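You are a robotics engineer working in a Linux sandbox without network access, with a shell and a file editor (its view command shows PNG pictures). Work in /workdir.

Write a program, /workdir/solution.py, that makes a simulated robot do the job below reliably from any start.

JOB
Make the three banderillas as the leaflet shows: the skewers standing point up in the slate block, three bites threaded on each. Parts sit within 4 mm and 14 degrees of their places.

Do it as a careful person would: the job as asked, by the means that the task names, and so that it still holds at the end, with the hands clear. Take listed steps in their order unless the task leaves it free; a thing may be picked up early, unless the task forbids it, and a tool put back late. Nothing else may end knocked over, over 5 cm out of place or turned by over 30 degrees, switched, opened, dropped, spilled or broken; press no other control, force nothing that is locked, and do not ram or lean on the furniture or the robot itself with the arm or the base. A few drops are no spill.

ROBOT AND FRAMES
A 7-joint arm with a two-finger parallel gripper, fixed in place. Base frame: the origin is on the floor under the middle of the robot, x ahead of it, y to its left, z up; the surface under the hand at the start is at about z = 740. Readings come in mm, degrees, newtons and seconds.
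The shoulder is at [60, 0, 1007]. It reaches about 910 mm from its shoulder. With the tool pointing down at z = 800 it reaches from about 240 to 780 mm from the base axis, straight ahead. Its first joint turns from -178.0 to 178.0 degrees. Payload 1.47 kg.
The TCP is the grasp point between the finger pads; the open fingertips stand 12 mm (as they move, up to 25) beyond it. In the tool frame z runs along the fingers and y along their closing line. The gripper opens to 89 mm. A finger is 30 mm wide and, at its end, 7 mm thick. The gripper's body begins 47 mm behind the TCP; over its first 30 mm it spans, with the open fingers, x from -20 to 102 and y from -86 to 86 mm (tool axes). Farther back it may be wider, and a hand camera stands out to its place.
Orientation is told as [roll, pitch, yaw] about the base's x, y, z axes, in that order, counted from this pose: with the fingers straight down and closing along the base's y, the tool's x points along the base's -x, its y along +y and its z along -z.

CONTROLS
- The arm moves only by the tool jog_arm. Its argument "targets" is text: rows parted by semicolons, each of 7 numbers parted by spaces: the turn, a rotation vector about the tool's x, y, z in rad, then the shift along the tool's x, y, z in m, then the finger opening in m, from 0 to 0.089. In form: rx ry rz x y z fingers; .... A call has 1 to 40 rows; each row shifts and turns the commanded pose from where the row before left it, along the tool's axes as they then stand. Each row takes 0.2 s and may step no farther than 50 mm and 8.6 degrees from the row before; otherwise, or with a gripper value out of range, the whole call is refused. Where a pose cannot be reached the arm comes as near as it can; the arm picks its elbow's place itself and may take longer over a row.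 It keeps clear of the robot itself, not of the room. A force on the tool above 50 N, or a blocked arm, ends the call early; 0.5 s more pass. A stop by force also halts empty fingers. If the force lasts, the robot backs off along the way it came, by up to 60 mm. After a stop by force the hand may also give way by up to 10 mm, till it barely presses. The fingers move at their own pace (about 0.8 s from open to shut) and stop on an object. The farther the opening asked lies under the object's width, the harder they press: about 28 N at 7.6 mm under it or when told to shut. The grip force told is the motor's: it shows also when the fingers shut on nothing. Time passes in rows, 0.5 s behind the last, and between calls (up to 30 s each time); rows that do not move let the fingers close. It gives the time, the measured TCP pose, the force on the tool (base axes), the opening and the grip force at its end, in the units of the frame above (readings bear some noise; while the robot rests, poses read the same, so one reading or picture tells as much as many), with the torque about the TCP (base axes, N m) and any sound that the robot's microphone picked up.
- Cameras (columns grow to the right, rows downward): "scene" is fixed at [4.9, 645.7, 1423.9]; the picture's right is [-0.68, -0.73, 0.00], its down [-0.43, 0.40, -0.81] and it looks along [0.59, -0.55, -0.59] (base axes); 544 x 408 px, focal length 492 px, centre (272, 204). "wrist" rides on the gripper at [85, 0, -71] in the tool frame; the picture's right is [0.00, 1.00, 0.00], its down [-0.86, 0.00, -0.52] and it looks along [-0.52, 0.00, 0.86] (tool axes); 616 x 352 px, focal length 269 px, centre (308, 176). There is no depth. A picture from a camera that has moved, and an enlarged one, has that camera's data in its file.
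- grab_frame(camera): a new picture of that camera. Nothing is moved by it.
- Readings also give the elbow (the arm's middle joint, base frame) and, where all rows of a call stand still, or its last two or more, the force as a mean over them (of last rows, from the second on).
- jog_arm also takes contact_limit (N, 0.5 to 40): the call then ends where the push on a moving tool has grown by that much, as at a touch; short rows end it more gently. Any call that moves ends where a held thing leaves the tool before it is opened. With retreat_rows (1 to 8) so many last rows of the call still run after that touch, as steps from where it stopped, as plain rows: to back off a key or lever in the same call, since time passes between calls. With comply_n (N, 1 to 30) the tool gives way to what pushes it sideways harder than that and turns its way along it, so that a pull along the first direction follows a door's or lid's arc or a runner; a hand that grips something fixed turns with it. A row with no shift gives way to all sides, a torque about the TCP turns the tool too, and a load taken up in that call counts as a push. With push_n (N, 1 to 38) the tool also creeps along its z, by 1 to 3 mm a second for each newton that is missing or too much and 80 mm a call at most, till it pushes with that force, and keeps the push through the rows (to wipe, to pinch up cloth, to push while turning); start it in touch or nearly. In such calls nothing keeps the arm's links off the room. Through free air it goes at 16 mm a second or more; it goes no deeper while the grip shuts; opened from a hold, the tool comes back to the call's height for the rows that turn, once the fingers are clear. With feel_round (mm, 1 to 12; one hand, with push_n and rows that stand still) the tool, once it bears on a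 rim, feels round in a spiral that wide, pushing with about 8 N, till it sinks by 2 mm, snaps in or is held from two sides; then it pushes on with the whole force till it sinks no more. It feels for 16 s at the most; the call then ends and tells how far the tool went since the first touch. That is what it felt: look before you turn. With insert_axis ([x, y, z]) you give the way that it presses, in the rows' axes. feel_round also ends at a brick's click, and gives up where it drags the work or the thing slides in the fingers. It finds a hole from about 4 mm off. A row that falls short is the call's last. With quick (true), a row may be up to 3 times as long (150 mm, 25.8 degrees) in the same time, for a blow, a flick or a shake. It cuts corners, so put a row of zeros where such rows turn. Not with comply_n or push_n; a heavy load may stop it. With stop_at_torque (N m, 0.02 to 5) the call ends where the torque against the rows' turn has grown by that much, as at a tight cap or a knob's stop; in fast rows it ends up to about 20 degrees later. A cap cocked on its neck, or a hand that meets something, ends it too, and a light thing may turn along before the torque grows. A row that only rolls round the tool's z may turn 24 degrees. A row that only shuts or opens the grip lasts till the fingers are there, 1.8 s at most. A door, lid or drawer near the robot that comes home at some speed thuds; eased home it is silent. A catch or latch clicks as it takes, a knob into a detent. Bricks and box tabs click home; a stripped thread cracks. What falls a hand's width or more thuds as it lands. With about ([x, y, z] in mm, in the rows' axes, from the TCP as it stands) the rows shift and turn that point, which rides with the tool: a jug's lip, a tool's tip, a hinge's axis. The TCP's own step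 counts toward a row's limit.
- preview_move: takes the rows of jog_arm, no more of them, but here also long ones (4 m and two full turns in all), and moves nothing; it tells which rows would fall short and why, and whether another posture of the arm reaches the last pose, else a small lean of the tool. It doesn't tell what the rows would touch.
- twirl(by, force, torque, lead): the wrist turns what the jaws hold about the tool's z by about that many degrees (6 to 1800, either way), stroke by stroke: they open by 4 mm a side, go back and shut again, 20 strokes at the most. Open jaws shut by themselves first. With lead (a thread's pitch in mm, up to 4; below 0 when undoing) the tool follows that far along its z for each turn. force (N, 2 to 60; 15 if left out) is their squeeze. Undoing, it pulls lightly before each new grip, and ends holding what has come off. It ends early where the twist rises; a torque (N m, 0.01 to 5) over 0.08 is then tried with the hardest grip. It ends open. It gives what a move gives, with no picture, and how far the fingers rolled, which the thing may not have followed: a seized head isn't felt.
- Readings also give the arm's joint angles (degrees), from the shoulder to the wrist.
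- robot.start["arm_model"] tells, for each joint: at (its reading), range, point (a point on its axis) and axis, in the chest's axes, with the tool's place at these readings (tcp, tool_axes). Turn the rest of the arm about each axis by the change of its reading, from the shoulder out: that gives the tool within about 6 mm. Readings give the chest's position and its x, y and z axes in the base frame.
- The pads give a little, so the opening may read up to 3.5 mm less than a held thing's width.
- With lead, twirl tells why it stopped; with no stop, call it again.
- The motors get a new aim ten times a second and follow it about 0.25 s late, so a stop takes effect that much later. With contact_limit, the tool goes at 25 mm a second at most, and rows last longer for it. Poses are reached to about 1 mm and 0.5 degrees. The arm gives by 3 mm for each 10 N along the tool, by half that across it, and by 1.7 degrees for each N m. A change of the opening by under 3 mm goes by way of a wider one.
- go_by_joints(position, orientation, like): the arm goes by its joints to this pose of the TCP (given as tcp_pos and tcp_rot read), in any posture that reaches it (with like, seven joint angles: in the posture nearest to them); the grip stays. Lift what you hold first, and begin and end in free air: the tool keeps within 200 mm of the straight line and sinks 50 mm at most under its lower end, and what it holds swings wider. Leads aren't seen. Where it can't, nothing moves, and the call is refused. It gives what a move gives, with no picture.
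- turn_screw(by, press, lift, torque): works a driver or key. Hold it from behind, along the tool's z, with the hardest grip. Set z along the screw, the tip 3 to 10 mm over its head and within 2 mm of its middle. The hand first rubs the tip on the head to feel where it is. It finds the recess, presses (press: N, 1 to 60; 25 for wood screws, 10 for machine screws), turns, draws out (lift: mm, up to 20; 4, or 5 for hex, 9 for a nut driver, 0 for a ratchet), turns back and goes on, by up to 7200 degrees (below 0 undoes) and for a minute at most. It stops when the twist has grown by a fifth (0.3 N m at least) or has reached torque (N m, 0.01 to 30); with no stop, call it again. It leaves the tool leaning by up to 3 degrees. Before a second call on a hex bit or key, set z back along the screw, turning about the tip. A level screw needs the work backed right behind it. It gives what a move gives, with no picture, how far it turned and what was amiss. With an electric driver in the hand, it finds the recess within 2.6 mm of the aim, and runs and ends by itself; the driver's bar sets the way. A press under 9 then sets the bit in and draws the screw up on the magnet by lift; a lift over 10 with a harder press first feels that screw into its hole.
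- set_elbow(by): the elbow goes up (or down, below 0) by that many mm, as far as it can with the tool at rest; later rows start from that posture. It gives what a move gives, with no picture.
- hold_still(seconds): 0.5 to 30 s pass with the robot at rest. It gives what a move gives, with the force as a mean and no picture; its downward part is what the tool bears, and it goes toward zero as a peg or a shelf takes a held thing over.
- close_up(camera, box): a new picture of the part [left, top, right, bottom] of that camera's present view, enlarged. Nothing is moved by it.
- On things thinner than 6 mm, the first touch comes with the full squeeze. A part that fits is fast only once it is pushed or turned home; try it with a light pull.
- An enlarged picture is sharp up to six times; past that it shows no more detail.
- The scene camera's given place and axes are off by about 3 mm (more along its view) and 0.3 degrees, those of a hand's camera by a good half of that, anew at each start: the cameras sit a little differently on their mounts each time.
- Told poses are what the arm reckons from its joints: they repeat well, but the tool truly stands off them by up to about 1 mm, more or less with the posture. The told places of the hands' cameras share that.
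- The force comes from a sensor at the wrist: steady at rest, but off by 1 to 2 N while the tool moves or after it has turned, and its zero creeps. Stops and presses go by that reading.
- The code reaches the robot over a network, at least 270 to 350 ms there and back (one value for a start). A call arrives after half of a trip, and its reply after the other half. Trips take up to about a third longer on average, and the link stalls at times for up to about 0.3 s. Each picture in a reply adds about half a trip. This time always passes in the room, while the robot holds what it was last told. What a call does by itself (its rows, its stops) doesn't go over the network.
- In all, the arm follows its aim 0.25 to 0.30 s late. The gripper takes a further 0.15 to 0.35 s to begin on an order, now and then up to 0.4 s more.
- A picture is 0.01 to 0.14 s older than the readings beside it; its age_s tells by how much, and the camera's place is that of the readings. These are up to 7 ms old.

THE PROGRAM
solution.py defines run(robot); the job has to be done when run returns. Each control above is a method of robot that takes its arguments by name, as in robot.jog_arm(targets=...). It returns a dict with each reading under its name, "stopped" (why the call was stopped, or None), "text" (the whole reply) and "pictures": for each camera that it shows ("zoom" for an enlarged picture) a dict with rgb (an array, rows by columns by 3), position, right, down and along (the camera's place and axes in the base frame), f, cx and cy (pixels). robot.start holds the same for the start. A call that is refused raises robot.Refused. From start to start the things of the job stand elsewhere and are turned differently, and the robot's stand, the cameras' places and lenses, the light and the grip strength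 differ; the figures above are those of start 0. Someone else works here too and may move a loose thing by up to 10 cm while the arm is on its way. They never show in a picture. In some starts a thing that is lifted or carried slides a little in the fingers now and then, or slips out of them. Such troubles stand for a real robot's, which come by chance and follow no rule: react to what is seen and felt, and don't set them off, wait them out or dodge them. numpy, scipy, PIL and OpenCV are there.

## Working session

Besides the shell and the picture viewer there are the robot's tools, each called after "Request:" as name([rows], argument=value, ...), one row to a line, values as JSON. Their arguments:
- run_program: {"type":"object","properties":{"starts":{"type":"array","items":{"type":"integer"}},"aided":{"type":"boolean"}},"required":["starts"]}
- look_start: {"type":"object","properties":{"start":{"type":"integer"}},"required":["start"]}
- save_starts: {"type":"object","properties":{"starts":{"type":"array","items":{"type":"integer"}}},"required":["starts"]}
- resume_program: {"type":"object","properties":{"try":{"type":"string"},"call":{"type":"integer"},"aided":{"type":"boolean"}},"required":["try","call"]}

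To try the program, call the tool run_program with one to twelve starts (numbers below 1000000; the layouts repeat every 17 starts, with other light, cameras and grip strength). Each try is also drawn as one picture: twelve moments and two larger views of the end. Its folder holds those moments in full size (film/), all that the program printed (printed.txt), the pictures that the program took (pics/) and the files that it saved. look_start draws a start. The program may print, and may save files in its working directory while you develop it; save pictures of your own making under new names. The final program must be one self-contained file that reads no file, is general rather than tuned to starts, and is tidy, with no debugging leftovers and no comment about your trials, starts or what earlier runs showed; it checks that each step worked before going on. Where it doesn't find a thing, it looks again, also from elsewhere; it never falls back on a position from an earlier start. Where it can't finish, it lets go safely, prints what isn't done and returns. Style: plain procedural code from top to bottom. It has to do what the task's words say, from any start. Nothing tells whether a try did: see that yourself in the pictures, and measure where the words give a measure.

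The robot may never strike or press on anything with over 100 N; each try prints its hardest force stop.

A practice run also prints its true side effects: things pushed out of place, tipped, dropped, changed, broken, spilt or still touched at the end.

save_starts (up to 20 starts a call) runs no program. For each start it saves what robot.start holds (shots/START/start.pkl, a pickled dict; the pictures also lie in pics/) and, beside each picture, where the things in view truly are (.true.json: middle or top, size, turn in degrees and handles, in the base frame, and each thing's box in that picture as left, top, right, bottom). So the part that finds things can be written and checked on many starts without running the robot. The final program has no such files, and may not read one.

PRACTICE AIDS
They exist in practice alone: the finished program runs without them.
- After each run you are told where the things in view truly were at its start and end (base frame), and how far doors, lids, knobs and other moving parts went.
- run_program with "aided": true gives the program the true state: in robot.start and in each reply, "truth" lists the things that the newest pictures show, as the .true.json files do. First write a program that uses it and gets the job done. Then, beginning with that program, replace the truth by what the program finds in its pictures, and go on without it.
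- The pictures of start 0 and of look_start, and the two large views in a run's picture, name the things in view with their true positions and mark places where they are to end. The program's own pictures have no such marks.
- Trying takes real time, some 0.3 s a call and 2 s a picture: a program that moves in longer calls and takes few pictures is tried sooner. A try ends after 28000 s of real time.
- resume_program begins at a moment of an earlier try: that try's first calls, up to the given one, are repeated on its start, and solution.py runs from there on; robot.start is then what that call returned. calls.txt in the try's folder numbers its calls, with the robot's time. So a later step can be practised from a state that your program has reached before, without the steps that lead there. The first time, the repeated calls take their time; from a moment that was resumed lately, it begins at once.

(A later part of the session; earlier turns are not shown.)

View /workdir/pics/s1.png

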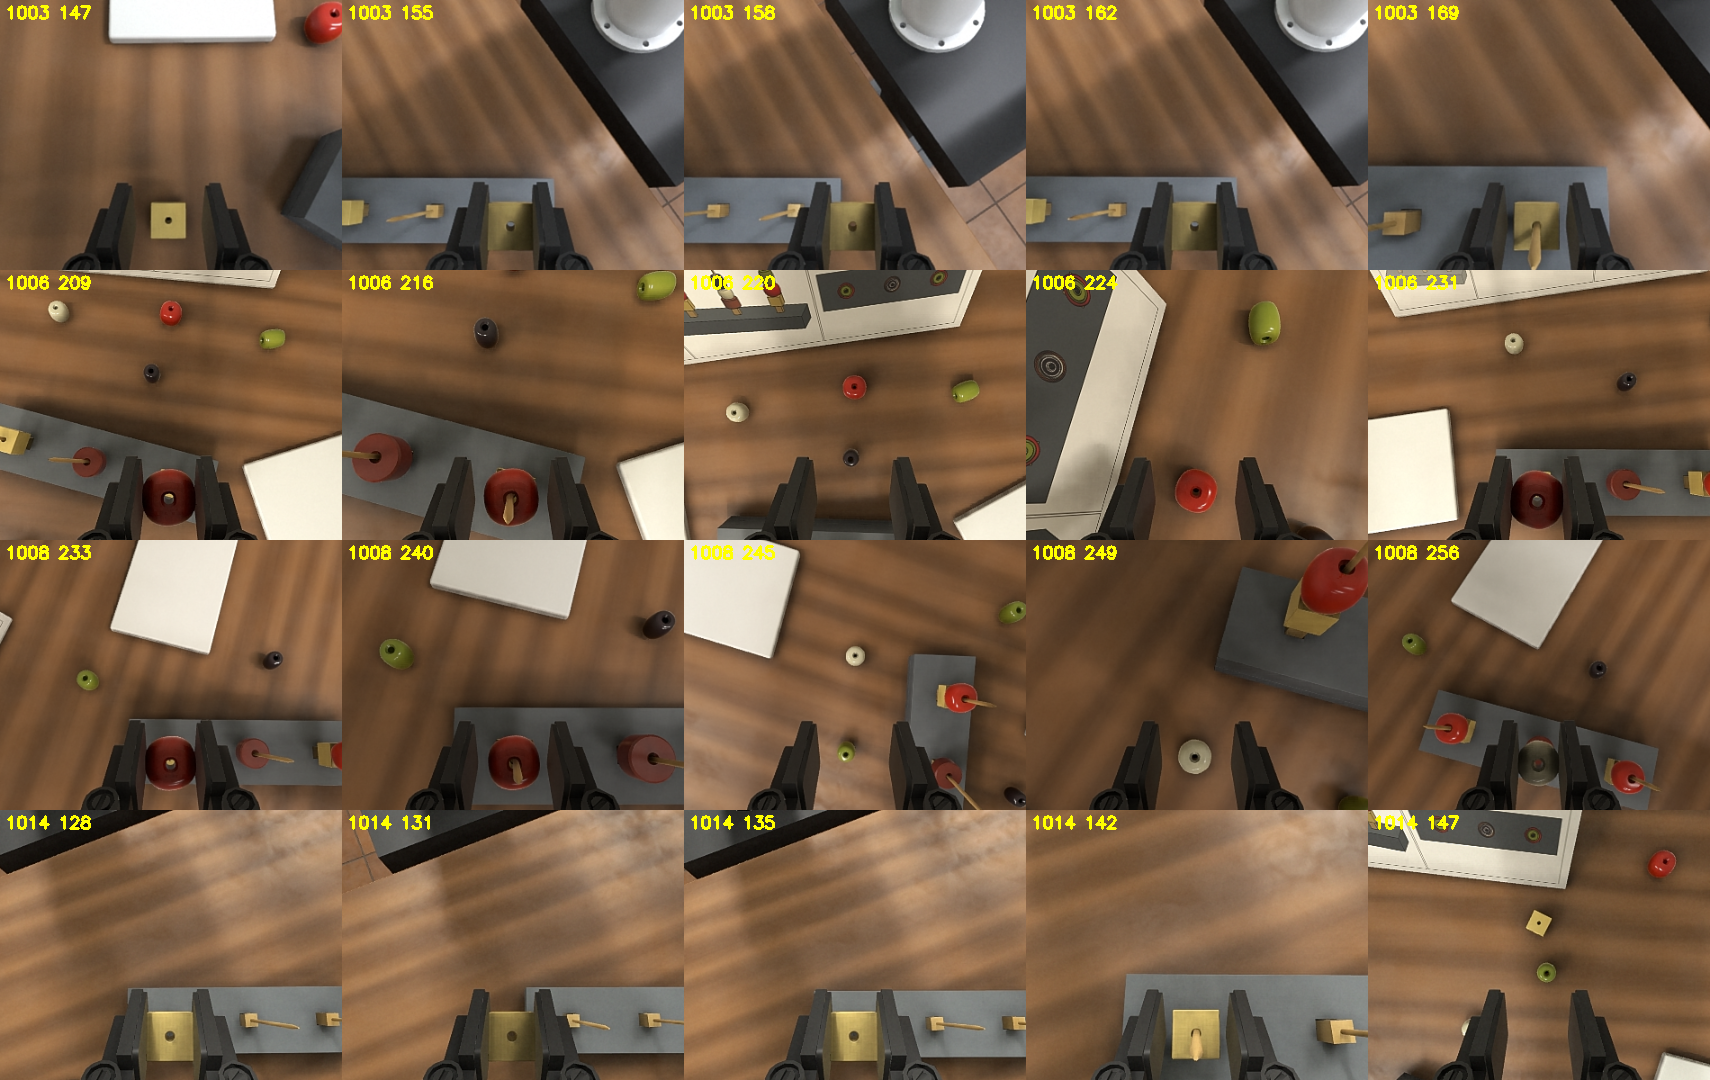

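View /workdir/pics/s2.png

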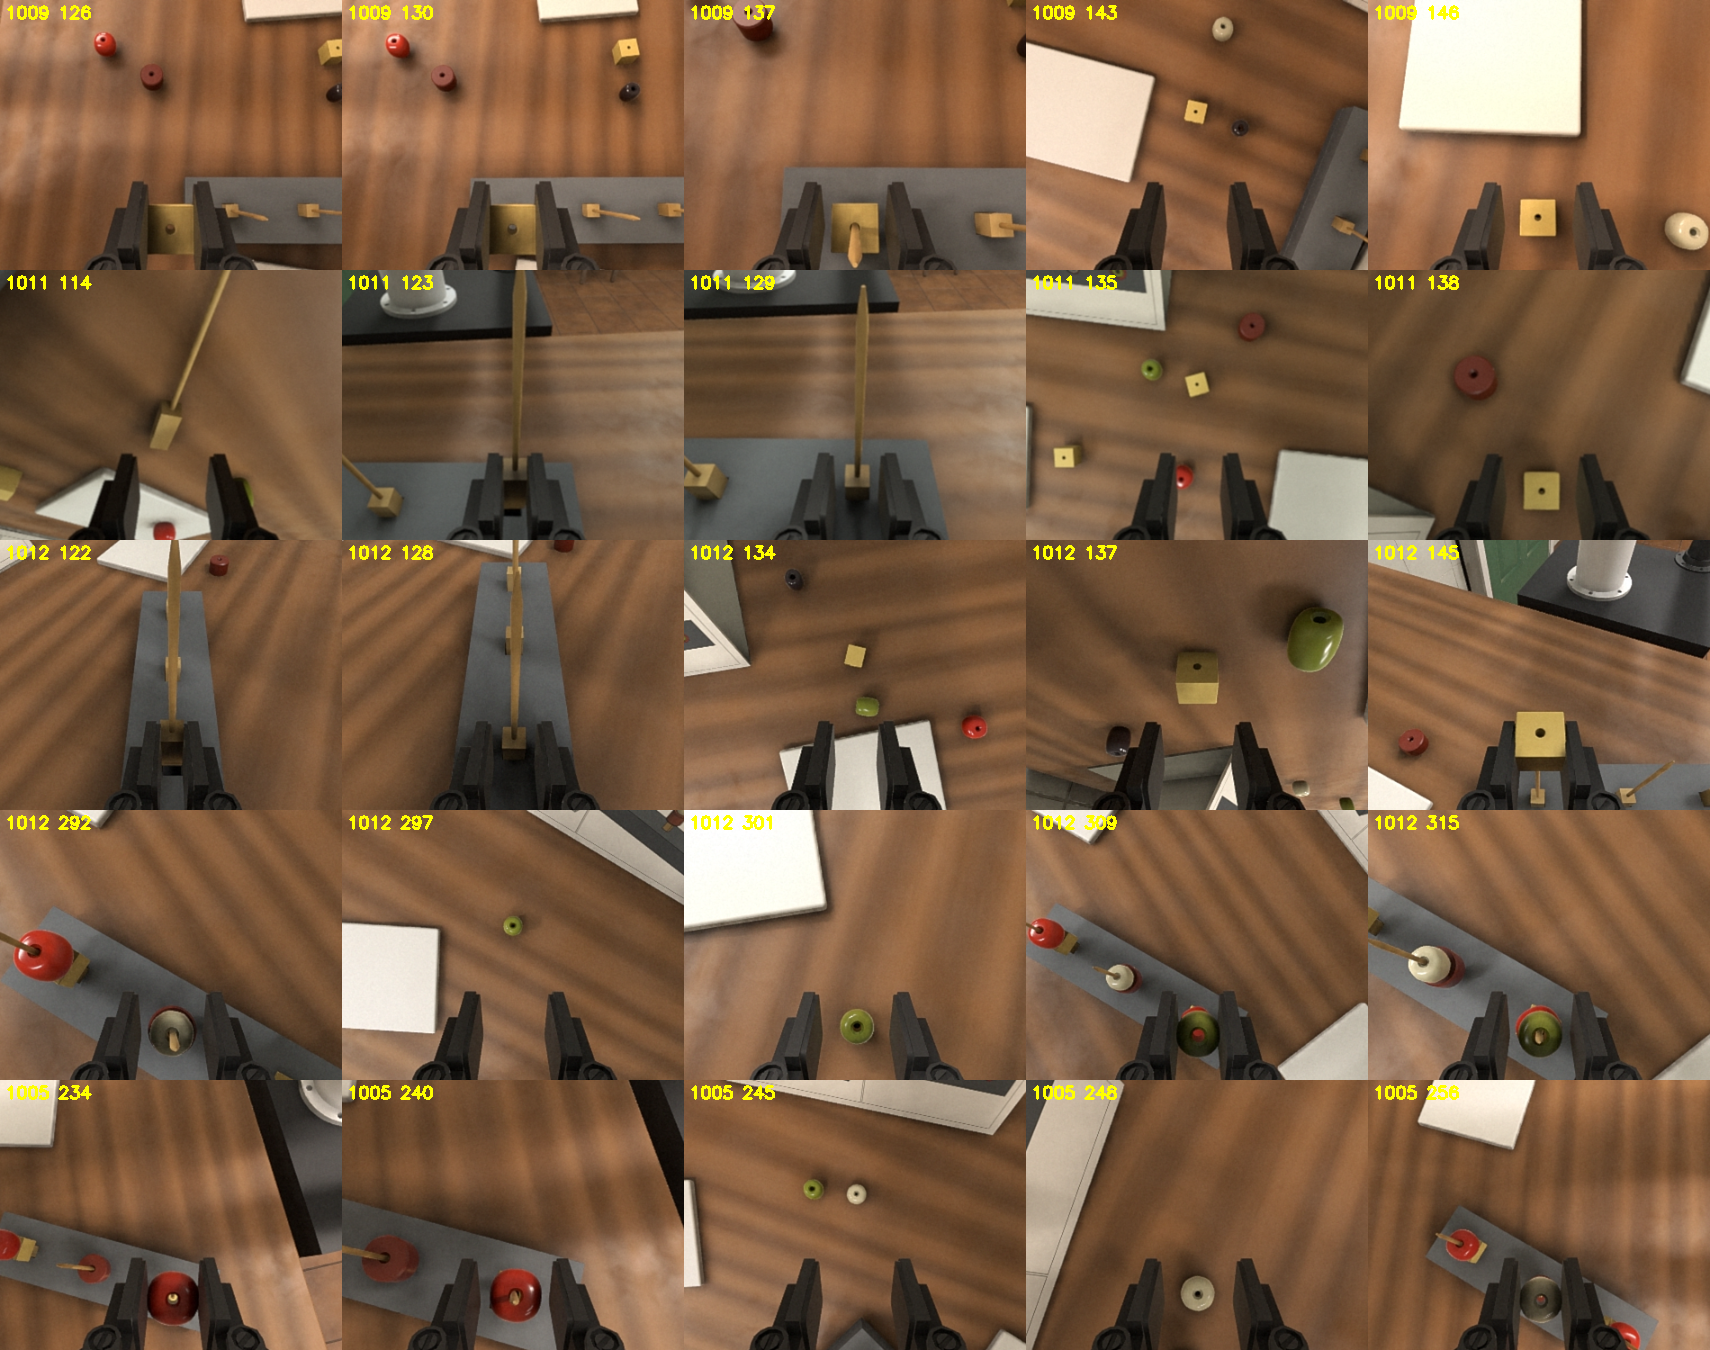

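```bash
cd /workdir && cat > dev/strip.py <<'E'
import sys,glob,cv2,numpy as np,os
rows=[]
for a in sys.argv[2:]:
    s,c=a.split(':');r=glob.glob('/workdir/runs/*_start'+s)[0]
    calls=[int(l.split()[0]) for l in open(r+'/calls.txt') if 'grab_frame' in l]
    fs=sorted(glob.glob(r+'/pics/*_wrist.png'))[1:]
    assert len(fs)==len(calls),(len(fs),len(calls))
    ims=[]
    for n,f in [(n,f) for n,f in zip(calls,fs) if n>int(c)][:5]:
        im=cv2.resize(cv2.imread(f)[:330,88:528],(360,270));cv2.putText(im,'%s call %d'%(s,n),(5,18),0,.55,(0,255,255),2);ims.append(im)
    rows.append(np.hstack(ims))
cv2.imwrite('/workdir/pics/'+sys.argv[1],np.vstack(rows))
E
python dev/strip.py s1.png 1003:143 1006:206 1008:228 1014:119 1016:226; python dev/strip.py s2.png 1009:122 1011:113 1012:113 1012:283 1019:263
```

```text
(no output)
```

View /workdir/pics/s1.png

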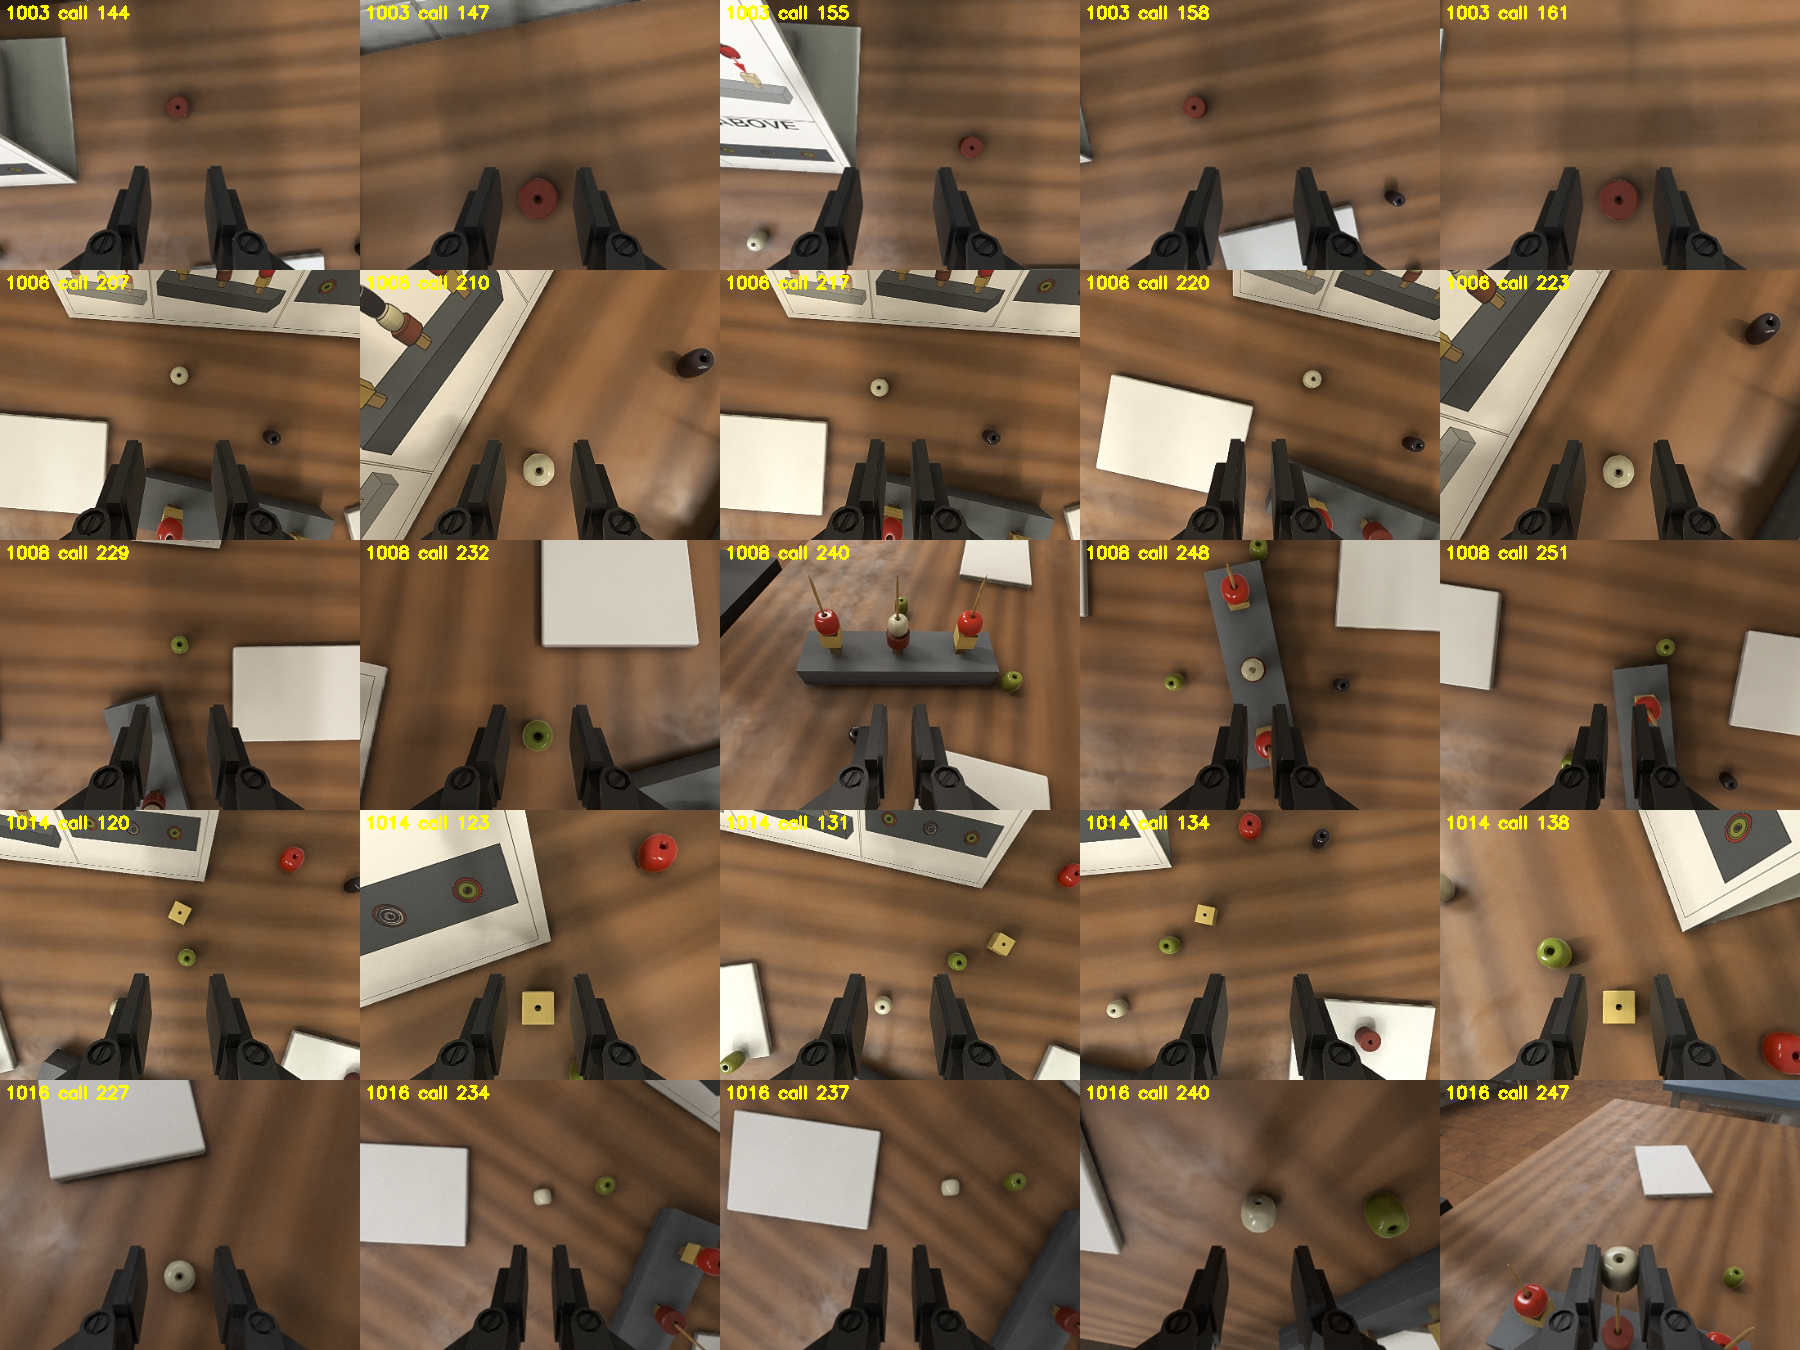

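View /workdir/pics/s2.png

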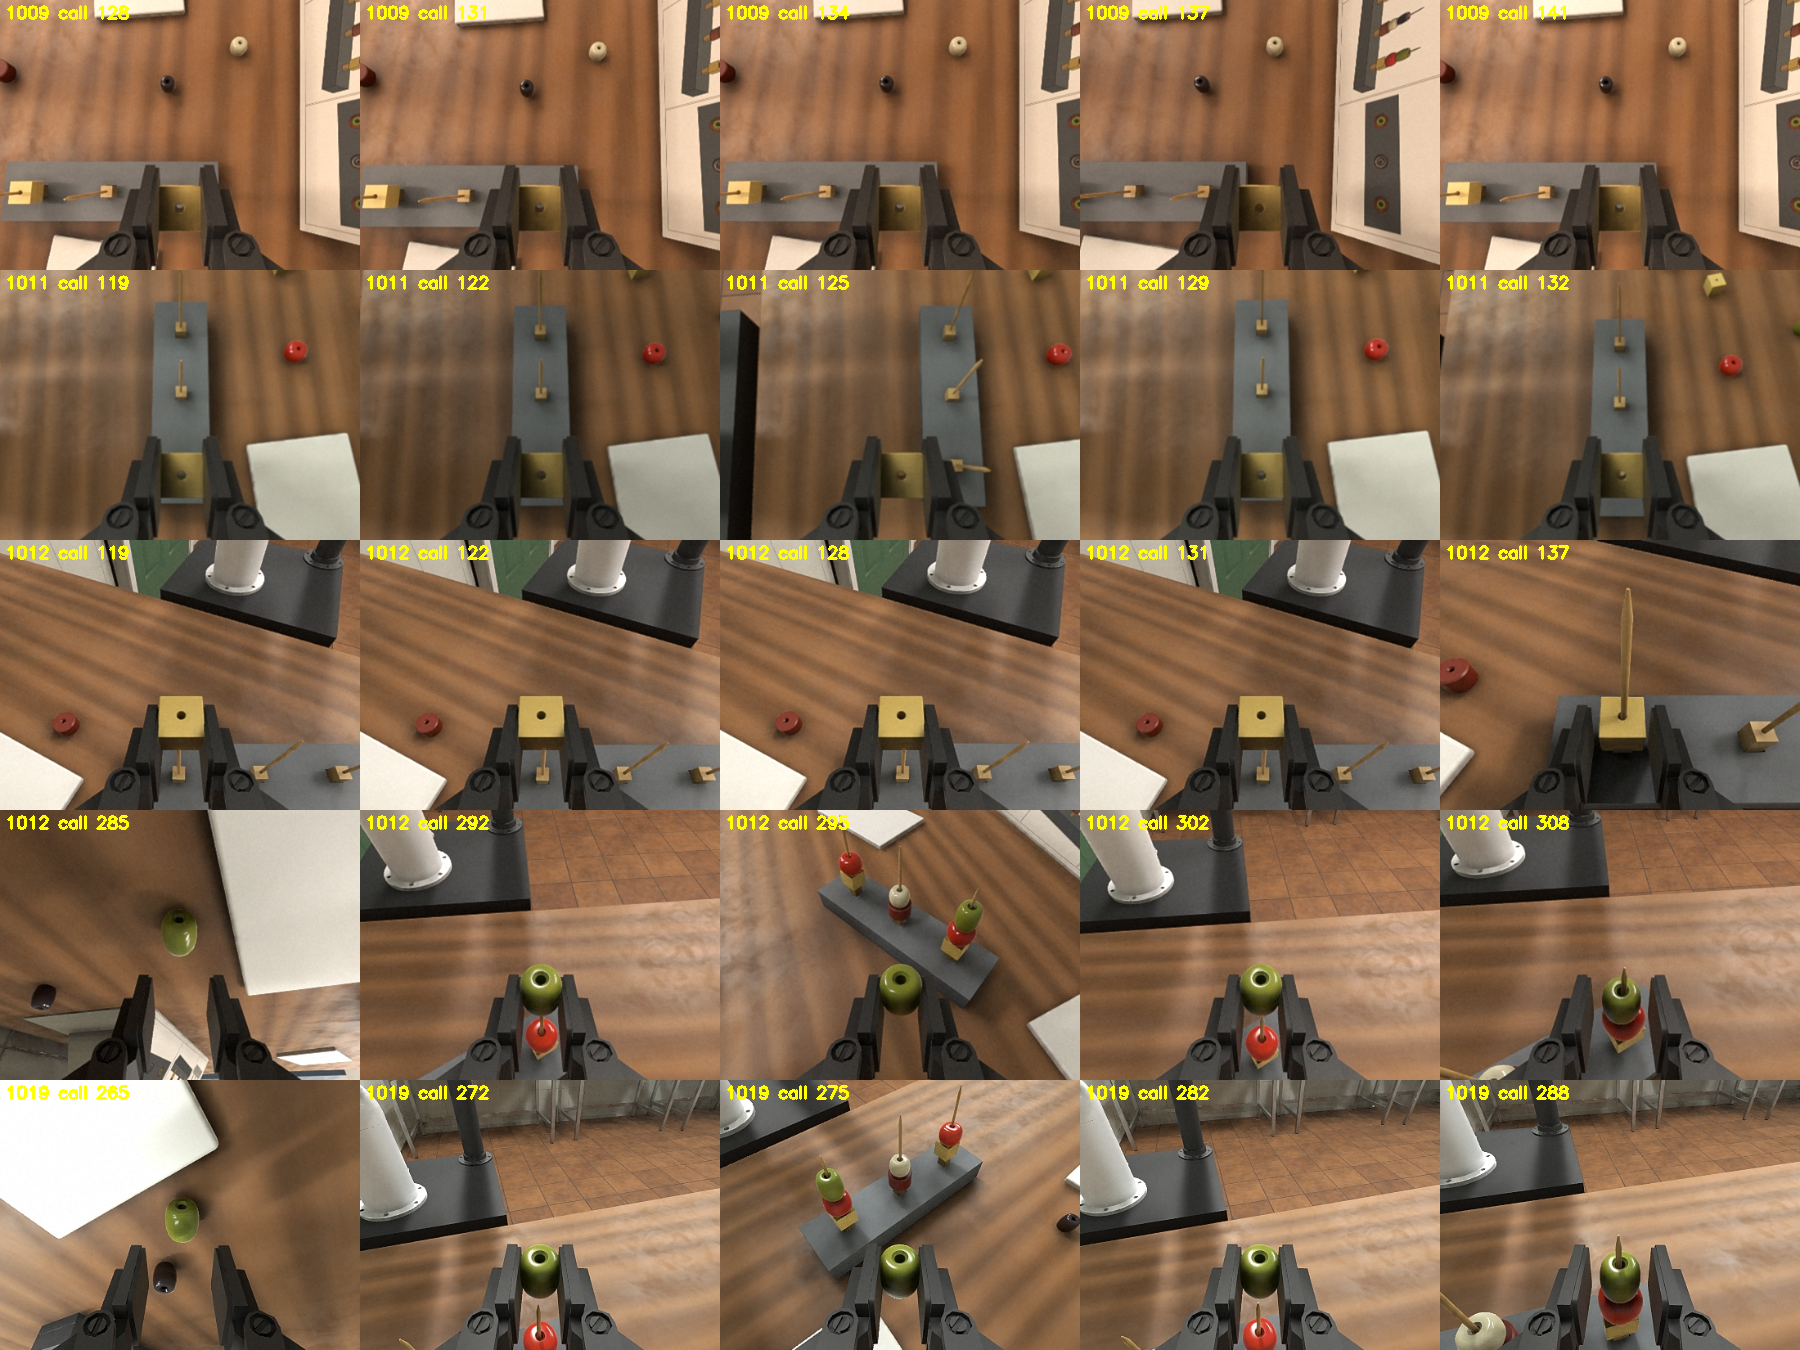

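Request:
run_program(starts=[20417,31873,47702,58111,69240,73556,84989,95323,106671,217804,328150,439577])

```text
start 20417: the program ran to its end; ended at 592 s after 297 calls; force stops 0; side effects: none; picture: runs/031_start20417/film.png
truly, at the start (base frame, mm): slate block middle [412.0, 88.0, 756.0], turned 147.0 degrees; skewer middle [665.0, 248.0, 746.0], turned 87.0 degrees; cheese cube middle [671.0, 378.0, 750.0], turned 39.0 degrees; cherry pepper middle [458.0, 381.0, 760.0], turned 58.0 degrees; green olive middle [582.0, 116.0, 753.0], turned -57.0 degrees; skewer middle [755.0, -63.0, 746.0], turned 111.0 degrees; chorizo piece middle [888.0, -94.0, 749.0], turned 174.0 degrees; cocktail onion middle [711.0, 191.0, 749.0], turned 10.0 degrees; black olive middle [660.0, -332.0, 751.0], turned -42.0 degrees; skewer middle [709.0, -227.0, 746.0], turned 82.0 degrees; cheese cube middle [616.0, 51.0, 750.0], turned 89.0 degrees; cherry pepper middle [492.0, -94.0, 750.0], turned 55.0 degrees; green olive middle [534.0, -343.0, 753.0], turned 166.0 degrees; small board middle [595.0, -180.0, 745.0], turned -90.0 degrees
truly, at the end (base frame, mm): slate block middle [412.0, 88.0, 756.0], turned 147.0 degrees; skewer middle [345.0, 131.0, 814.0], turned -123.0 degrees; cheese cube middle [479.0, 45.0, 798.0], turned 58.0 degrees; cherry pepper middle [480.0, 46.0, 818.0], turned 159.0 degrees; green olive middle [343.0, 131.0, 842.0], turned -69.0 degrees; skewer middle [412.0, 88.0, 814.0], turned -123.0 degrees; chorizo piece middle [412.0, 88.0, 797.0], turned 79.0 degrees; cocktail onion middle [411.0, 88.0, 815.0], turned -33.0 degrees; black olive middle [411.0, 88.0, 836.0], turned -40.0 degrees; skewer middle [479.0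, 45.0, 814.0], turned -123.0 degrees; cheese cube middle [344.0, 131.0, 798.0], turned 57.0 degrees; cherry pepper middle [344.0, 131.0, 818.0], turned 65.0 degrees; green olive middle [480.0, 44.0, 842.0], turned 177.0 degrees; small board middle [495.0, 344.0, 745.0], turned -109.0 degrees

start 31873: the program ran to its end; ended at 567 s after 298 calls; force stops 0; side effects: none; picture: runs/031_start31873/film.png
truly, at the start (base frame, mm): slate block middle [604.0, 17.0, 756.0], turned -1.0 degrees; skewer middle [740.0, 250.0, 746.0], turned 72.0 degrees; cheese cube middle [466.0, 251.0, 750.0], turned -70.0 degrees; cherry pepper middle [625.0, 323.0, 760.0], turned -115.0 degrees; green olive middle [760.0, 245.0, 750.0], turned 73.0 degrees; skewer middle [768.0, -118.0, 746.0], turned 86.0 degrees; chorizo piece middle [594.0, 164.0, 749.0], turned 73.0 degrees; cocktail onion middle [389.0, 91.0, 749.0], turned -165.0 degrees; black olive middle [594.0, 120.0, 751.0], turned 176.0 degrees; skewer middle [703.0, -122.0, 746.0], turned 76.0 degrees; cheese cube middle [723.0, 114.0, 750.0], turned -108.0 degrees; cherry pepper middle [846.0, -123.0, 750.0], turned 51.0 degrees; green olive middle [461.0, -120.0, 753.0], turned -109.0 degrees; small board middle [599.0, 332.0, 745.0], turned -92.0 degrees
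truly, at the end (base frame, mm): slate block middle [604.0, 17.0, 756.0], turned -1.0 degrees; skewer middle [685.0, 15.0, 814.0], turned -92.0 degrees; cheese cube middle [523.0, 19.0, 798.0], turned -91.0 degrees; cherry pepper middle [523.0, 18.0, 818.0], turned -122.0 degrees; green olive middle [684.0, 15.0, 842.0], turned 23.0 degrees; skewer middle [605.0, 16.0, 814.0], turned -91.0 degrees; chorizo piece middle [605.0, 17.0, 797.0], turned 75.0 degrees; cocktail onion middle [604.0, 17.0, 815.0], turned -167.0 degrees; black olive middle [604.0, 17.0, 836.0], turned -128.0 degrees; skewer middle [524.0, 19.0, 814.0], turned -91.0 degrees; cheese cube middle [685.0, 15.0, 798.0], turned 178.0 degrees; cherry pepper middle [685.0, 14.0, 818.0], turned 111.0 degrees; green olive middle [523.0, 19.0, 842.0], turned -78.0 degrees; small board middle [595.0, -180.0, 745.0], turned -90.0 degrees; leaflet middle [902.0, 160.0, 873.0], turned -88.0 degrees

start 47702: the program ran to its end; ended at 554 s after 298 calls; force stops 0; side effects: none; picture: runs/031_start47702/film.png
truly, at the start (base frame, mm): slate block middle [412.0, 88.0, 756.0], turned 147.0 degrees; skewer middle [666.0, 247.0, 746.0], turned 87.0 degrees; cheese cube middle [671.0, 378.0, 750.0], turned 39.0 degrees; cherry pepper middle [458.0, 381.0, 760.0], turned 58.0 degrees; green olive middle [582.0, 116.0, 753.0], turned -57.0 degrees; skewer middle [755.0, -63.0, 746.0], turned 111.0 degrees; chorizo piece middle [888.0, -94.0, 749.0], turned 174.0 degrees; cocktail onion middle [711.0, 190.0, 749.0], turned 10.0 degrees; black olive middle [660.0, -332.0, 751.0], turned -42.0 degrees; skewer middle [709.0, -227.0, 746.0], turned 82.0 degrees; cheese cube middle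 [616.0, 51.0, 750.0], turned 89.0 degrees; cherry pepper middle [492.0, -94.0, 750.0], turned 55.0 degrees; green olive middle [534.0, -343.0, 753.0], turned 166.0 degrees; small board middle [595.0, -180.0, 745.0], turned -90.0 degrees
truly, at the end (base frame, mm): slate block middle [412.0, 88.0, 756.0], turned 147.0 degrees; skewer middle [344.0, 131.0, 814.0], turned -123.0 degrees; cheese cube middle [479.0, 44.0, 798.0], turned 58.0 degrees; cherry pepper middle [480.0, 46.0, 818.0], turned 144.0 degrees; green olive middle [344.0, 130.0, 842.0], turned -71.0 degrees; skewer middle [411.0, 88.0, 814.0], turned -121.0 degrees; chorizo piece middle [412.0, 88.0, 797.0], turned 67.0 degrees; cocktail onion middle [412.0, 88.0, 815.0], turned -19.0 degrees; black olive middle [412.0, 87.0, 836.0], turned -42.0 degrees; skewer middle [479.0, 45.0, 814.0], turned -123.0 degrees; cheese cube middle [344.0, 131.0, 798.0], turned 57.0 degrees; cherry pepper middle [344.0, 131.0, 818.0], turned 79.0 degrees; green olive middle [480.0, 44.0, 842.0], turned 110.0 degrees; small board middle [495.0, 344.0, 745.0], turned -109.0 degrees

start 58111: the program ran to its end; ended at 633 s after 322 calls; force stops 0; side effects: none; picture: runs/031_start58111/film.png
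truly, at the start (base frame, mm): slate block middle [470.0, 21.0, 756.0], turned -166.0 degrees; skewer middle [720.0, 264.0, 746.0], turned 99.0 degrees; cheese cube middle [678.0, 309.0, 750.0], turned -24.0 degrees; cherry pepper middle [732.0, 103.0, 750.0], turned -24.0 degrees; green olive middle [448.0, 125.0, 753.0], turned -89.0 degrees; skewer middle [758.0, -140.0, 746.0], turned 97.0 degrees; chorizo piece middle [543.0, -371.0, 749.0], turned 26.0 degrees; cocktail onion middle [563.0, 148.0, 749.0], turned -140.0 degrees; black olive middle [453.0, -95.0, 751.0], turned 12.0 degrees; skewer middle [700.0, -173.0, 746.0], turned 93.0 degrees; cheese cube middle [630.0, 47.0, 750.0], turned 118.0 degrees; cherry pepper middle [777.0, -263.0, 750.0], turned -85.0 degrees; green olive middle [663.0, -13.0, 753.0], turned -110.0 degrees; small board middle [595.0, -180.0, 745.0], turned -90.0 degrees
truly, at the end (base frame, mm): slate block middle [470.0, 21.0, 756.0], turned -166.0 degrees; skewer middle [392.0, 1.0, 814.0], turned -76.0 degrees; cheese cube middle [392.0, 1.0, 798.0], turned 104.0 degrees; cherry pepper middle [548.0, 40.0, 818.0], turned -23.0 degrees; green olive middle [547.0, 41.0, 842.0], turned -97.0 degrees; skewer middle [547.0, 40.0, 814.0], turned -76.0 degrees; chorizo piece middle [470.0, 20.0, 797.0], turned -13.0 degrees; cocktail onion middle [469.0, 21.0, 815.0], turned -153.0 degrees; black olive middle [470.0, 21.0, 836.0], turned 53.0 degrees; skewer middle [470.0, 20.0, 814.0], turned -76.0 degrees; cheese cube middle [548.0, 40.0, 798.0], turned 105.0 degrees; cherry pepper middle [392.0, 1.0, 818.0], turned -91.0 degrees; green olive middle [391.0, 0.0, 842.0], turned -121.0 degrees; small board middle [595.0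, -180.0, 745.0], turned -90.0 degrees

start 69240: the program ran to its end; ended at 626 s after 330 calls; force stops 0; side effects: none; picture: runs/031_start69240/film.png
truly, at the start (base frame, mm): slate block middle [427.0, 131.0, 756.0], turned 90.0 degrees; skewer middle [747.0, 382.0, 746.0], turned 93.0 degrees; cheese cube middle [594.0, 418.0, 760.0], turned 77.0 degrees; cherry pepper middle [556.0, 209.0, 750.0], turned 39.0 degrees; green olive middle [637.0, 320.0, 750.0], turned 148.0 degrees; skewer middle [662.0, -70.0, 746.0], turned 93.0 degrees; chorizo piece middle [740.0, 193.0, 749.0], turned -64.0 degrees; cocktail onion middle [483.0, 423.0, 749.0], turned 133.0 degrees; black olive middle [592.0, 274.0, 751.0], turned -103.0 degrees; skewer middle [713.0, -110.0, 746.0], turned 83.0 degrees; cheese cube middle [578.0, -30.0, 760.0], turned -90.0 degrees; cherry pepper middle [646.0, 177.0, 750.0], turned -56.0 degrees; green olive middle [873.0, -95.0, 753.0], turned -13.0 degrees; small board middle [560.0, -75.0, 745.0], turned -93.0 degrees
truly, at the end (base frame, mm): slate block middle [427.0, 131.0, 756.0], turned 90.0 degrees; skewer middle [428.0, 51.0, 814.0], turned -180.0 degrees; cheese cube middle [427.0, 51.0, 798.0], turned 90.0 degrees; cherry pepper middle [427.0, 212.0, 818.0], turned 45.0 degrees; green olive middle [427.0, 211.0, 842.0], turned -130.0 degrees; skewer middle [427.0, 211.0, 814.0], turned -180.0 degrees; chorizo piece middle [426.0, 132.0, 797.0], turned -109.0 degrees; cocktail onion middle [427.0, 131.0, 815.0], turned 160.0 degrees; black olive middle [427.0, 131.0, 836.0], turned -86.0 degrees; skewer middle [427.0, 131.0, 814.0], turned -179.0 degrees; cheese cube middle [427.0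, 211.0, 798.0], turned -90.0 degrees; cherry pepper middle [427.0, 51.0, 818.0], turned -52.0 degrees; green olive middle [427.0, 51.0, 842.0], turned -72.0 degrees; small board middle [560.0, -75.0, 745.0], turned -93.0 degrees; leaflet middle [877.0, 203.0, 873.0], turned -92.0 degrees

start 73556: the program ran to its end; ended at 661 s after 343 calls; force stops 0; side effects: none; picture: runs/031_start73556/film.png
truly, at the start (base frame, mm): slate block middle [491.0, 281.0, 756.0], turned -101.0 degrees; skewer middle [700.0, 520.0, 746.0], turned 99.0 degrees; cheese cube middle [660.0, 398.0, 750.0], turned -79.0 degrees; cherry pepper middle [606.0, 170.0, 750.0], turned -124.0 degrees; green olive middle [335.0, 318.0, 753.0], turned -7.0 degrees; skewer middle [766.0, 18.0, 746.0], turned 108.0 degrees; chorizo piece middle [680.0, 236.0, 749.0], turned -75.0 degrees; cocktail onion middle [452.0, 474.0, 749.0], turned 60.0 degrees; black olive middle [857.0, 8.0, 751.0], turned 109.0 degrees; skewer middle [702.0, -42.0, 746.0], turned 105.0 degrees; cheese cube middle [643.0, 330.0, 750.0], turned -54.0 degrees; cherry pepper middle [667.0, -73.0, 750.0], turned 83.0 degrees; green olive middle [646.0, 52.0, 763.0], turned -105.0 degrees
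truly, at the end (base frame, mm): slate block middle [491.0, 281.0, 756.0], turned -101.0 degrees; skewer middle [506.0, 360.0, 814.0], turned -11.0 degrees; cheese cube middle [476.0, 202.0, 798.0], turned -11.0 degrees; cherry pepper middle [507.0, 359.0, 818.0], turned -168.0 degrees; green olive middle [506.0, 359.0, 842.0], turned -1.0 degrees; skewer middle [476.0, 202.0, 814.0], turned -11.0 degrees; chorizo piece middle [491.0, 280.0, 797.0], turned -43.0 degrees; cocktail onion middle [492.0, 280.0, 815.0], turned -18.0 degrees; black olive middle [492.0, 280.0, 836.0], turned 80.0 degrees; skewer middle [491.0, 281.0, 814.0], turned -11.0 degrees; cheese cube middle [507.0, 360.0, 798.0], turned -101.0 degrees; cherry pepper middle [476.0, 201.0, 818.0], turned 88.0 degrees; green olive middle [476.0, 201.0, 842.0], turned -180.0 degrees; small board middle [517.0, 592.0, 745.0], turned -101.0 degrees; small board middle [578.0, 11.0, 745.0], turned -102.0 degrees

start 84989: the program ran to its end; ended at 578 s after 311 calls; force stops 0; side effects: none; picture: runs/031_start84989/film.png
truly, at the start (base frame, mm): slate block middle [567.0, 23.0, 756.0], turned 1.0 degrees; skewer middle [762.0, 333.0, 746.0], turned 81.0 degrees; cheese cube middle [622.0, 449.0, 760.0], turned -82.0 degrees; cherry pepper middle [338.0, 221.0, 750.0], turned 45.0 degrees; green olive middle [673.0, 541.0, 753.0], turned -63.0 degrees; skewer middle [752.0, -34.0, 746.0], turned 83.0 degrees; chorizo piece middle [399.0, 179.0, 749.0], turned -142.0 degrees; cocktail onion middle [724.0, 223.0, 749.0], turned 62.0 degrees; black olive middle [628.0, 163.0, 751.0], turned 95.0 degrees; skewer middle [678.0, -183.0, 746.0], turned 88.0 degrees;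 cheese cube middle [626.0, 218.0, 750.0], turned -172.0 degrees; cherry pepper middle [838.0, -105.0, 750.0], turned 69.0 degrees; green olive middle [598.0, -98.0, 763.0], turned -68.0 degrees; small board middle [546.0, -135.0, 745.0], turned -97.0 degrees
truly, at the end (base frame, mm): slate block middle [567.0, 23.0, 756.0], turned 1.0 degrees; skewer middle [488.0, 21.0, 814.0], turned -89.0 degrees; cheese cube middle [488.0, 22.0, 798.0], turned -88.0 degrees; cherry pepper middle [647.0, 24.0, 818.0], turned 16.0 degrees; green olive middle [487.0, 21.0, 842.0], turned -38.0 degrees; skewer middle [647.0, 24.0, 814.0], turned -88.0 degrees; chorizo piece middle [568.0, 22.0, 797.0], turned -165.0 degrees; cocktail onion middle [568.0, 22.0, 815.0], turned 39.0 degrees; black olive middle [568.0, 24.0, 836.0], turned 158.0 degrees; skewer middle [568.0, 23.0, 814.0], turned -89.0 degrees; cheese cube middle [646.0, 24.0, 798.0], turned -89.0 degrees; cherry pepper middle [487.0, 22.0, 818.0], turned 130.0 degrees; green olive middle [648.0, 24.0, 842.0], turned -147.0 degrees; small board middle [574.0, 365.0, 745.0], turned -84.0 degrees; leaflet middle [907.0, 183.0, 873.0], turned -93.0 degrees; small board middle [546.0, -135.0, 745.0], turned -97.0 degrees

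start 95323: the program ran to its end; ended at 581 s after 312 calls; force stops 0; side effects: none; picture: runs/031_start95323/film.png
truly, at the start (base frame, mm): slate block middle [520.0, 277.0, 756.0], turned -88.0 degrees; skewer middle [682.0, 503.0, 746.0], turned 95.0 degrees; cheese cube middle [687.0, 293.0, 750.0], turned -21.0 degrees; cherry pepper middle [630.0, 299.0, 750.0], turned -54.0 degrees; green olive middle [485.0, 494.0, 763.0], turned -116.0 degrees; skewer middle [760.0, -26.0, 746.0], turned 102.0 degrees; chorizo piece middle [504.0, 16.0, 759.0], turned -114.0 degrees; cocktail onion middle [444.0, 215.0, 749.0], turned -7.0 degrees; black olive middle [694.0, 244.0, 751.0], turned 163.0 degrees; skewer middle [694.0, -43.0, 746.0], turned 112.0 degrees; cheese cube middle [642.0, 185.0, 750.0], turned 135.0 degrees; cherry pepper middle [726.0, -67.0, 750.0], turned -49.0 degrees; green olive middle [765.0, 137.0, 753.0], turned -121.0 degrees; small board middle [539.0, -9.0, 745.0], turned -101.0 degrees
truly, at the end (base frame, mm): slate block middle [520.0, 277.0, 756.0], turned -88.0 degrees; skewer middle [523.0, 197.0, 814.0], turned -88.0 degrees; cheese cube middle [524.0, 196.0, 798.0], turned 2.0 degrees; cherry pepper middle [518.0, 357.0, 818.0], turned 0.0 degrees; green olive middle [517.0, 356.0, 842.0], turned -124.0 degrees; skewer middle [518.0, 357.0, 814.0], turned 2.0 degrees; chorizo piece middle [520.0, 277.0, 797.0], turned -111.0 degrees; cocktail onion middle [520.0, 276.0, 815.0], turned 2.0 degrees; black olive middle [520.0, 276.0, 836.0], turned -179.0 degrees; skewer middle [520.0, 276.0, 814.0], turned 2.0 degrees; cheese cube middle [518.0, 357.0, 798.0], turned 92.0 degrees; cherry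 pepper middle [523.0, 196.0, 818.0], turned -35.0 degrees; green olive middle [524.0, 196.0, 842.0], turned -130.0 degrees; small board middle [538.0, 525.0, 745.0], turned -83.0 degrees; small board middle [539.0, -9.0, 745.0], turned -101.0 degrees

start 106671: the program ran to its end; ended at 587 s after 309 calls; force stops 0; side effects: none; picture: runs/031_start106671/film.png
truly, at the start (base frame, mm): slate block middle [558.0, 121.0, 756.0], turned -170.0 degrees; skewer middle [671.0, 466.0, 746.0], turned 73.0 degrees; cheese cube middle [473.0, 239.0, 750.0], turned 143.0 degrees; cherry pepper middle [572.0, 458.0, 760.0], turned -46.0 degrees; green olive middle [659.0, 259.0, 753.0], turned 72.0 degrees; skewer middle [767.0, -72.0, 746.0], turned 93.0 degrees; chorizo piece middle [718.0, -72.0, 753.0], turned 89.0 degrees; cocktail onion middle [617.0, 332.0, 749.0], turned -170.0 degrees; black olive middle [719.0, 92.0, 751.0], turned 19.0 degrees; skewer middle [690.0, -98.0, 746.0], turned 101.0 degrees; cheese cube middle [619.0, -130.0, 760.0], turned -118.0 degrees; cherry pepper middle [566.0, -150.0, 760.0], turned 50.0 degrees; green olive middle [718.0, -105.0, 753.0], turned 103.0 degrees; small board middle [532.0, -77.0, 745.0], turned -66.0 degrees; small board middle [507.0, 490.0, 745.0], turned -62.0 degrees
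truly, at the end (base frame, mm): slate block middle [558.0, 121.0, 756.0], turned -170.0 degrees; skewer middle [479.0, 107.0, 814.0], turned -79.0 degrees; cheese cube middle [637.0, 135.0, 798.0], turned 100.0 degrees; cherry pepper middle [478.0, 107.0, 818.0], turned 11.0 degrees; green olive middle [638.0, 134.0, 842.0], turned 71.0 degrees; skewer middle [558.0, 121.0, 814.0], turned -80.0 degrees; chorizo piece middle [558.0, 120.0, 797.0], turned 31.0 degrees; cocktail onion middle [558.0, 121.0, 815.0], turned -103.0 degrees; black olive middle [559.0, 122.0, 836.0], turned 24.0 degrees; skewer middle [637.0, 134.0, 814.0], turned -80.0 degrees; cheese cube middle [479.0, 106.0, 798.0], turned -81.0 degrees; cherry pepper middle [637.0, 134.0, 818.0], turned 43.0 degrees; green olive middle [479.0, 108.0, 842.0], turned 125.0 degrees; small board middle [507.0, 490.0, 745.0], turned -62.0 degrees; leaflet middle [895.0, 237.0, 873.0], turned -91.0 degrees; small board middle [532.0, -77.0, 745.0], turned -66.0 degrees

start 217804: the program ran to its end; ended at 600 s after 301 calls; force stops 0; side effects: none; picture: runs/031_start217804/film.png
truly, at the start (base frame, mm): slate block middle [412.0, 88.0, 756.0], turned 147.0 degrees; skewer middle [665.0, 248.0, 746.0], turned 87.0 degrees; cheese cube middle [671.0, 378.0, 750.0], turned 39.0 degrees; cherry pepper middle [458.0, 381.0, 760.0], turned 58.0 degrees; green olive middle [582.0, 116.0, 753.0], turned -57.0 degrees; skewer middle [755.0, -63.0, 746.0], turned 111.0 degrees; chorizo piece middle [888.0, -94.0, 749.0], turned 174.0 degrees; cocktail onion middle [711.0, 191.0, 749.0], turned 10.0 degrees; black olive middle [660.0, -332.0, 751.0], turned -42.0 degrees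; skewer middle [709.0, -227.0, 746.0], turned 82.0 degrees; cheese cube middle [616.0, 51.0, 750.0], turned 89.0 degrees; cherry pepper middle [492.0, -94.0, 750.0], turned 55.0 degrees; green olive middle [534.0, -343.0, 753.0], turned 166.0 degrees; small board middle [595.0, -180.0, 745.0], turned -90.0 degrees
truly, at the end (base frame, mm): slate block middle [412.0, 88.0, 756.0], turned 147.0 degrees; skewer middle [344.0, 131.0, 814.0], turned -122.0 degrees; cheese cube middle [479.0, 45.0, 798.0], turned 58.0 degrees; cherry pepper middle [479.0, 45.0, 818.0], turned 162.0 degrees; green olive middle [343.0, 132.0, 842.0], turned -72.0 degrees; skewer middle [412.0, 88.0, 814.0], turned -122.0 degrees; chorizo piece middle [412.0, 88.0, 797.0], turned 65.0 degrees; cocktail onion middle [411.0, 88.0, 815.0], turned -25.0 degrees; black olive middle [412.0, 88.0, 836.0], turned -41.0 degrees; skewer middle [479.0, 45.0, 814.0], turned -123.0 degrees; cheese cube middle [344.0, 131.0, 798.0], turned 57.0 degrees; cherry pepper middle [343.0, 131.0, 818.0], turned -86.0 degrees; green olive middle [478.0, 46.0, 842.0], turned 178.0 degrees; small board middle [495.0, 344.0, 745.0], turned -109.0 degrees

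start 328150: the program ran to its end; ended at 625 s after 324 calls; force stops 0; side effects: none; picture: runs/031_start328150/film.png
truly, at the start (base frame, mm): slate block middle [427.0, 131.0, 756.0], turned 90.0 degrees; skewer middle [747.0, 382.0, 746.0], turned 93.0 degrees; cheese cube middle [594.0, 418.0, 760.0], turned 77.0 degrees; cherry pepper middle [556.0, 209.0, 750.0], turned 39.0 degrees; green olive middle [637.0, 320.0, 750.0], turned 148.0 degrees; skewer middle [662.0, -70.0, 746.0], turned 93.0 degrees; chorizo piece middle [740.0, 193.0, 749.0], turned -64.0 degrees; cocktail onion middle [483.0, 423.0, 749.0], turned 133.0 degrees; black olive middle [592.0, 274.0, 751.0], turned -103.0 degrees; skewer middle [713.0, -110.0, 746.0], turned 83.0 degrees; cheese cube middle [578.0, -30.0, 760.0], turned -90.0 degrees; cherry pepper middle [646.0, 177.0, 750.0], turned -56.0 degrees; green olive middle [873.0, -95.0, 753.0], turned -13.0 degrees; small board middle [560.0, -75.0, 745.0], turned -93.0 degrees
truly, at the end (base frame, mm): slate block middle [427.0, 131.0, 756.0], turned 90.0 degrees; skewer middle [427.0, 51.0, 814.0], turned -180.0 degrees; cheese cube middle [428.0, 51.0, 798.0], turned 91.0 degrees; cherry pepper middle [427.0, 212.0, 818.0], turned 61.0 degrees; green olive middle [426.0, 212.0, 842.0], turned -124.0 degrees; skewer middle [426.0, 211.0, 814.0], turned -179.0 degrees; chorizo piece middle [428.0, 131.0, 797.0], turned -110.0 degrees; cocktail onion middle [427.0, 132.0, 815.0], turned 172.0 degrees; black olive middle [426.0, 132.0, 836.0], turned -81.0 degrees; skewer middle [427.0, 131.0, 814.0], turned -180.0 degrees; cheese cube middle [426.0, 211.0, 798.0], turned -89.0 degrees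; cherry pepper middle [427.0, 51.0, 818.0], turned -56.0 degrees; green olive middle [428.0, 52.0, 842.0], turned -75.0 degrees; small board middle [560.0, -75.0, 745.0], turned -93.0 degrees; leaflet middle [877.0, 203.0, 873.0], turned -92.0 degrees

start 439577: the program ran to its end; ended at 624 s after 323 calls; force stops 0; side effects: none; picture: runs/031_start439577/film.png
truly, at the start (base frame, mm): slate block middle [445.0, 49.0, 756.0], turned -95.0 degrees; skewer middle [700.0, 278.0, 746.0], turned 100.0 degrees; cheese cube middle [610.0, 240.0, 750.0], turned -171.0 degrees; cherry pepper middle [573.0, 411.0, 760.0], turned 109.0 degrees; green olive middle [461.0, 385.0, 753.0], turned -34.0 degrees; skewer middle [812.0, -88.0, 746.0], turned 121.0 degrees; chorizo piece middle [791.0, 47.0, 749.0], turned -39.0 degrees; cocktail onion middle [634.0, 376.0, 759.0], turned 51.0 degrees; black olive middle [507.0, -175.0, 749.0], turned 83.0 degrees; skewer middle [709.0, -71.0, 746.0], turned 102.0 degrees; cheese cube middle [717.0, 99.0, 750.0], turned 114.0 degrees; cherry pepper middle [605.0, 101.0, 750.0], turned -166.0 degrees; green olive middle [726.0, 153.0, 753.0], turned 24.0 degrees; small board middle [592.0, 385.0, 745.0], turned -87.0 degrees
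truly, at the end (base frame, mm): slate block middle [445.0, 49.0, 756.0], turned -95.0 degrees; skewer middle [438.0, -31.0, 814.0], turned -94.0 degrees; cheese cube middle [453.0, 128.0, 798.0], turned -96.0 degrees; cherry pepper middle [439.0, -31.0, 818.0], turned 77.0 degrees; green olive middle [453.0, 130.0, 842.0], turned -112.0 degrees; skewer middle [453.0, 129.0, 814.0], turned 175.0 degrees; chorizo piece middle [445.0, 49.0, 797.0], turned -44.0 degrees; cocktail onion middle [446.0, 49.0, 815.0], turned 48.0 degrees; black olive middle [445.0, 50.0, 836.0], turned 164.0 degrees; skewer middle [446.0, 49.0, 814.0], turned 175.0 degrees; cheese cube middle [439.0, -31.0, 798.0], turned 85.0 degrees; cherry pepper middle [453.0, 130.0, 818.0], turned -133.0 degrees; green olive middle [439.0, -31.0, 842.0], turned 46.0 degrees; small board middle [593.0, -110.0, 745.0], turned -88.0 degrees
```

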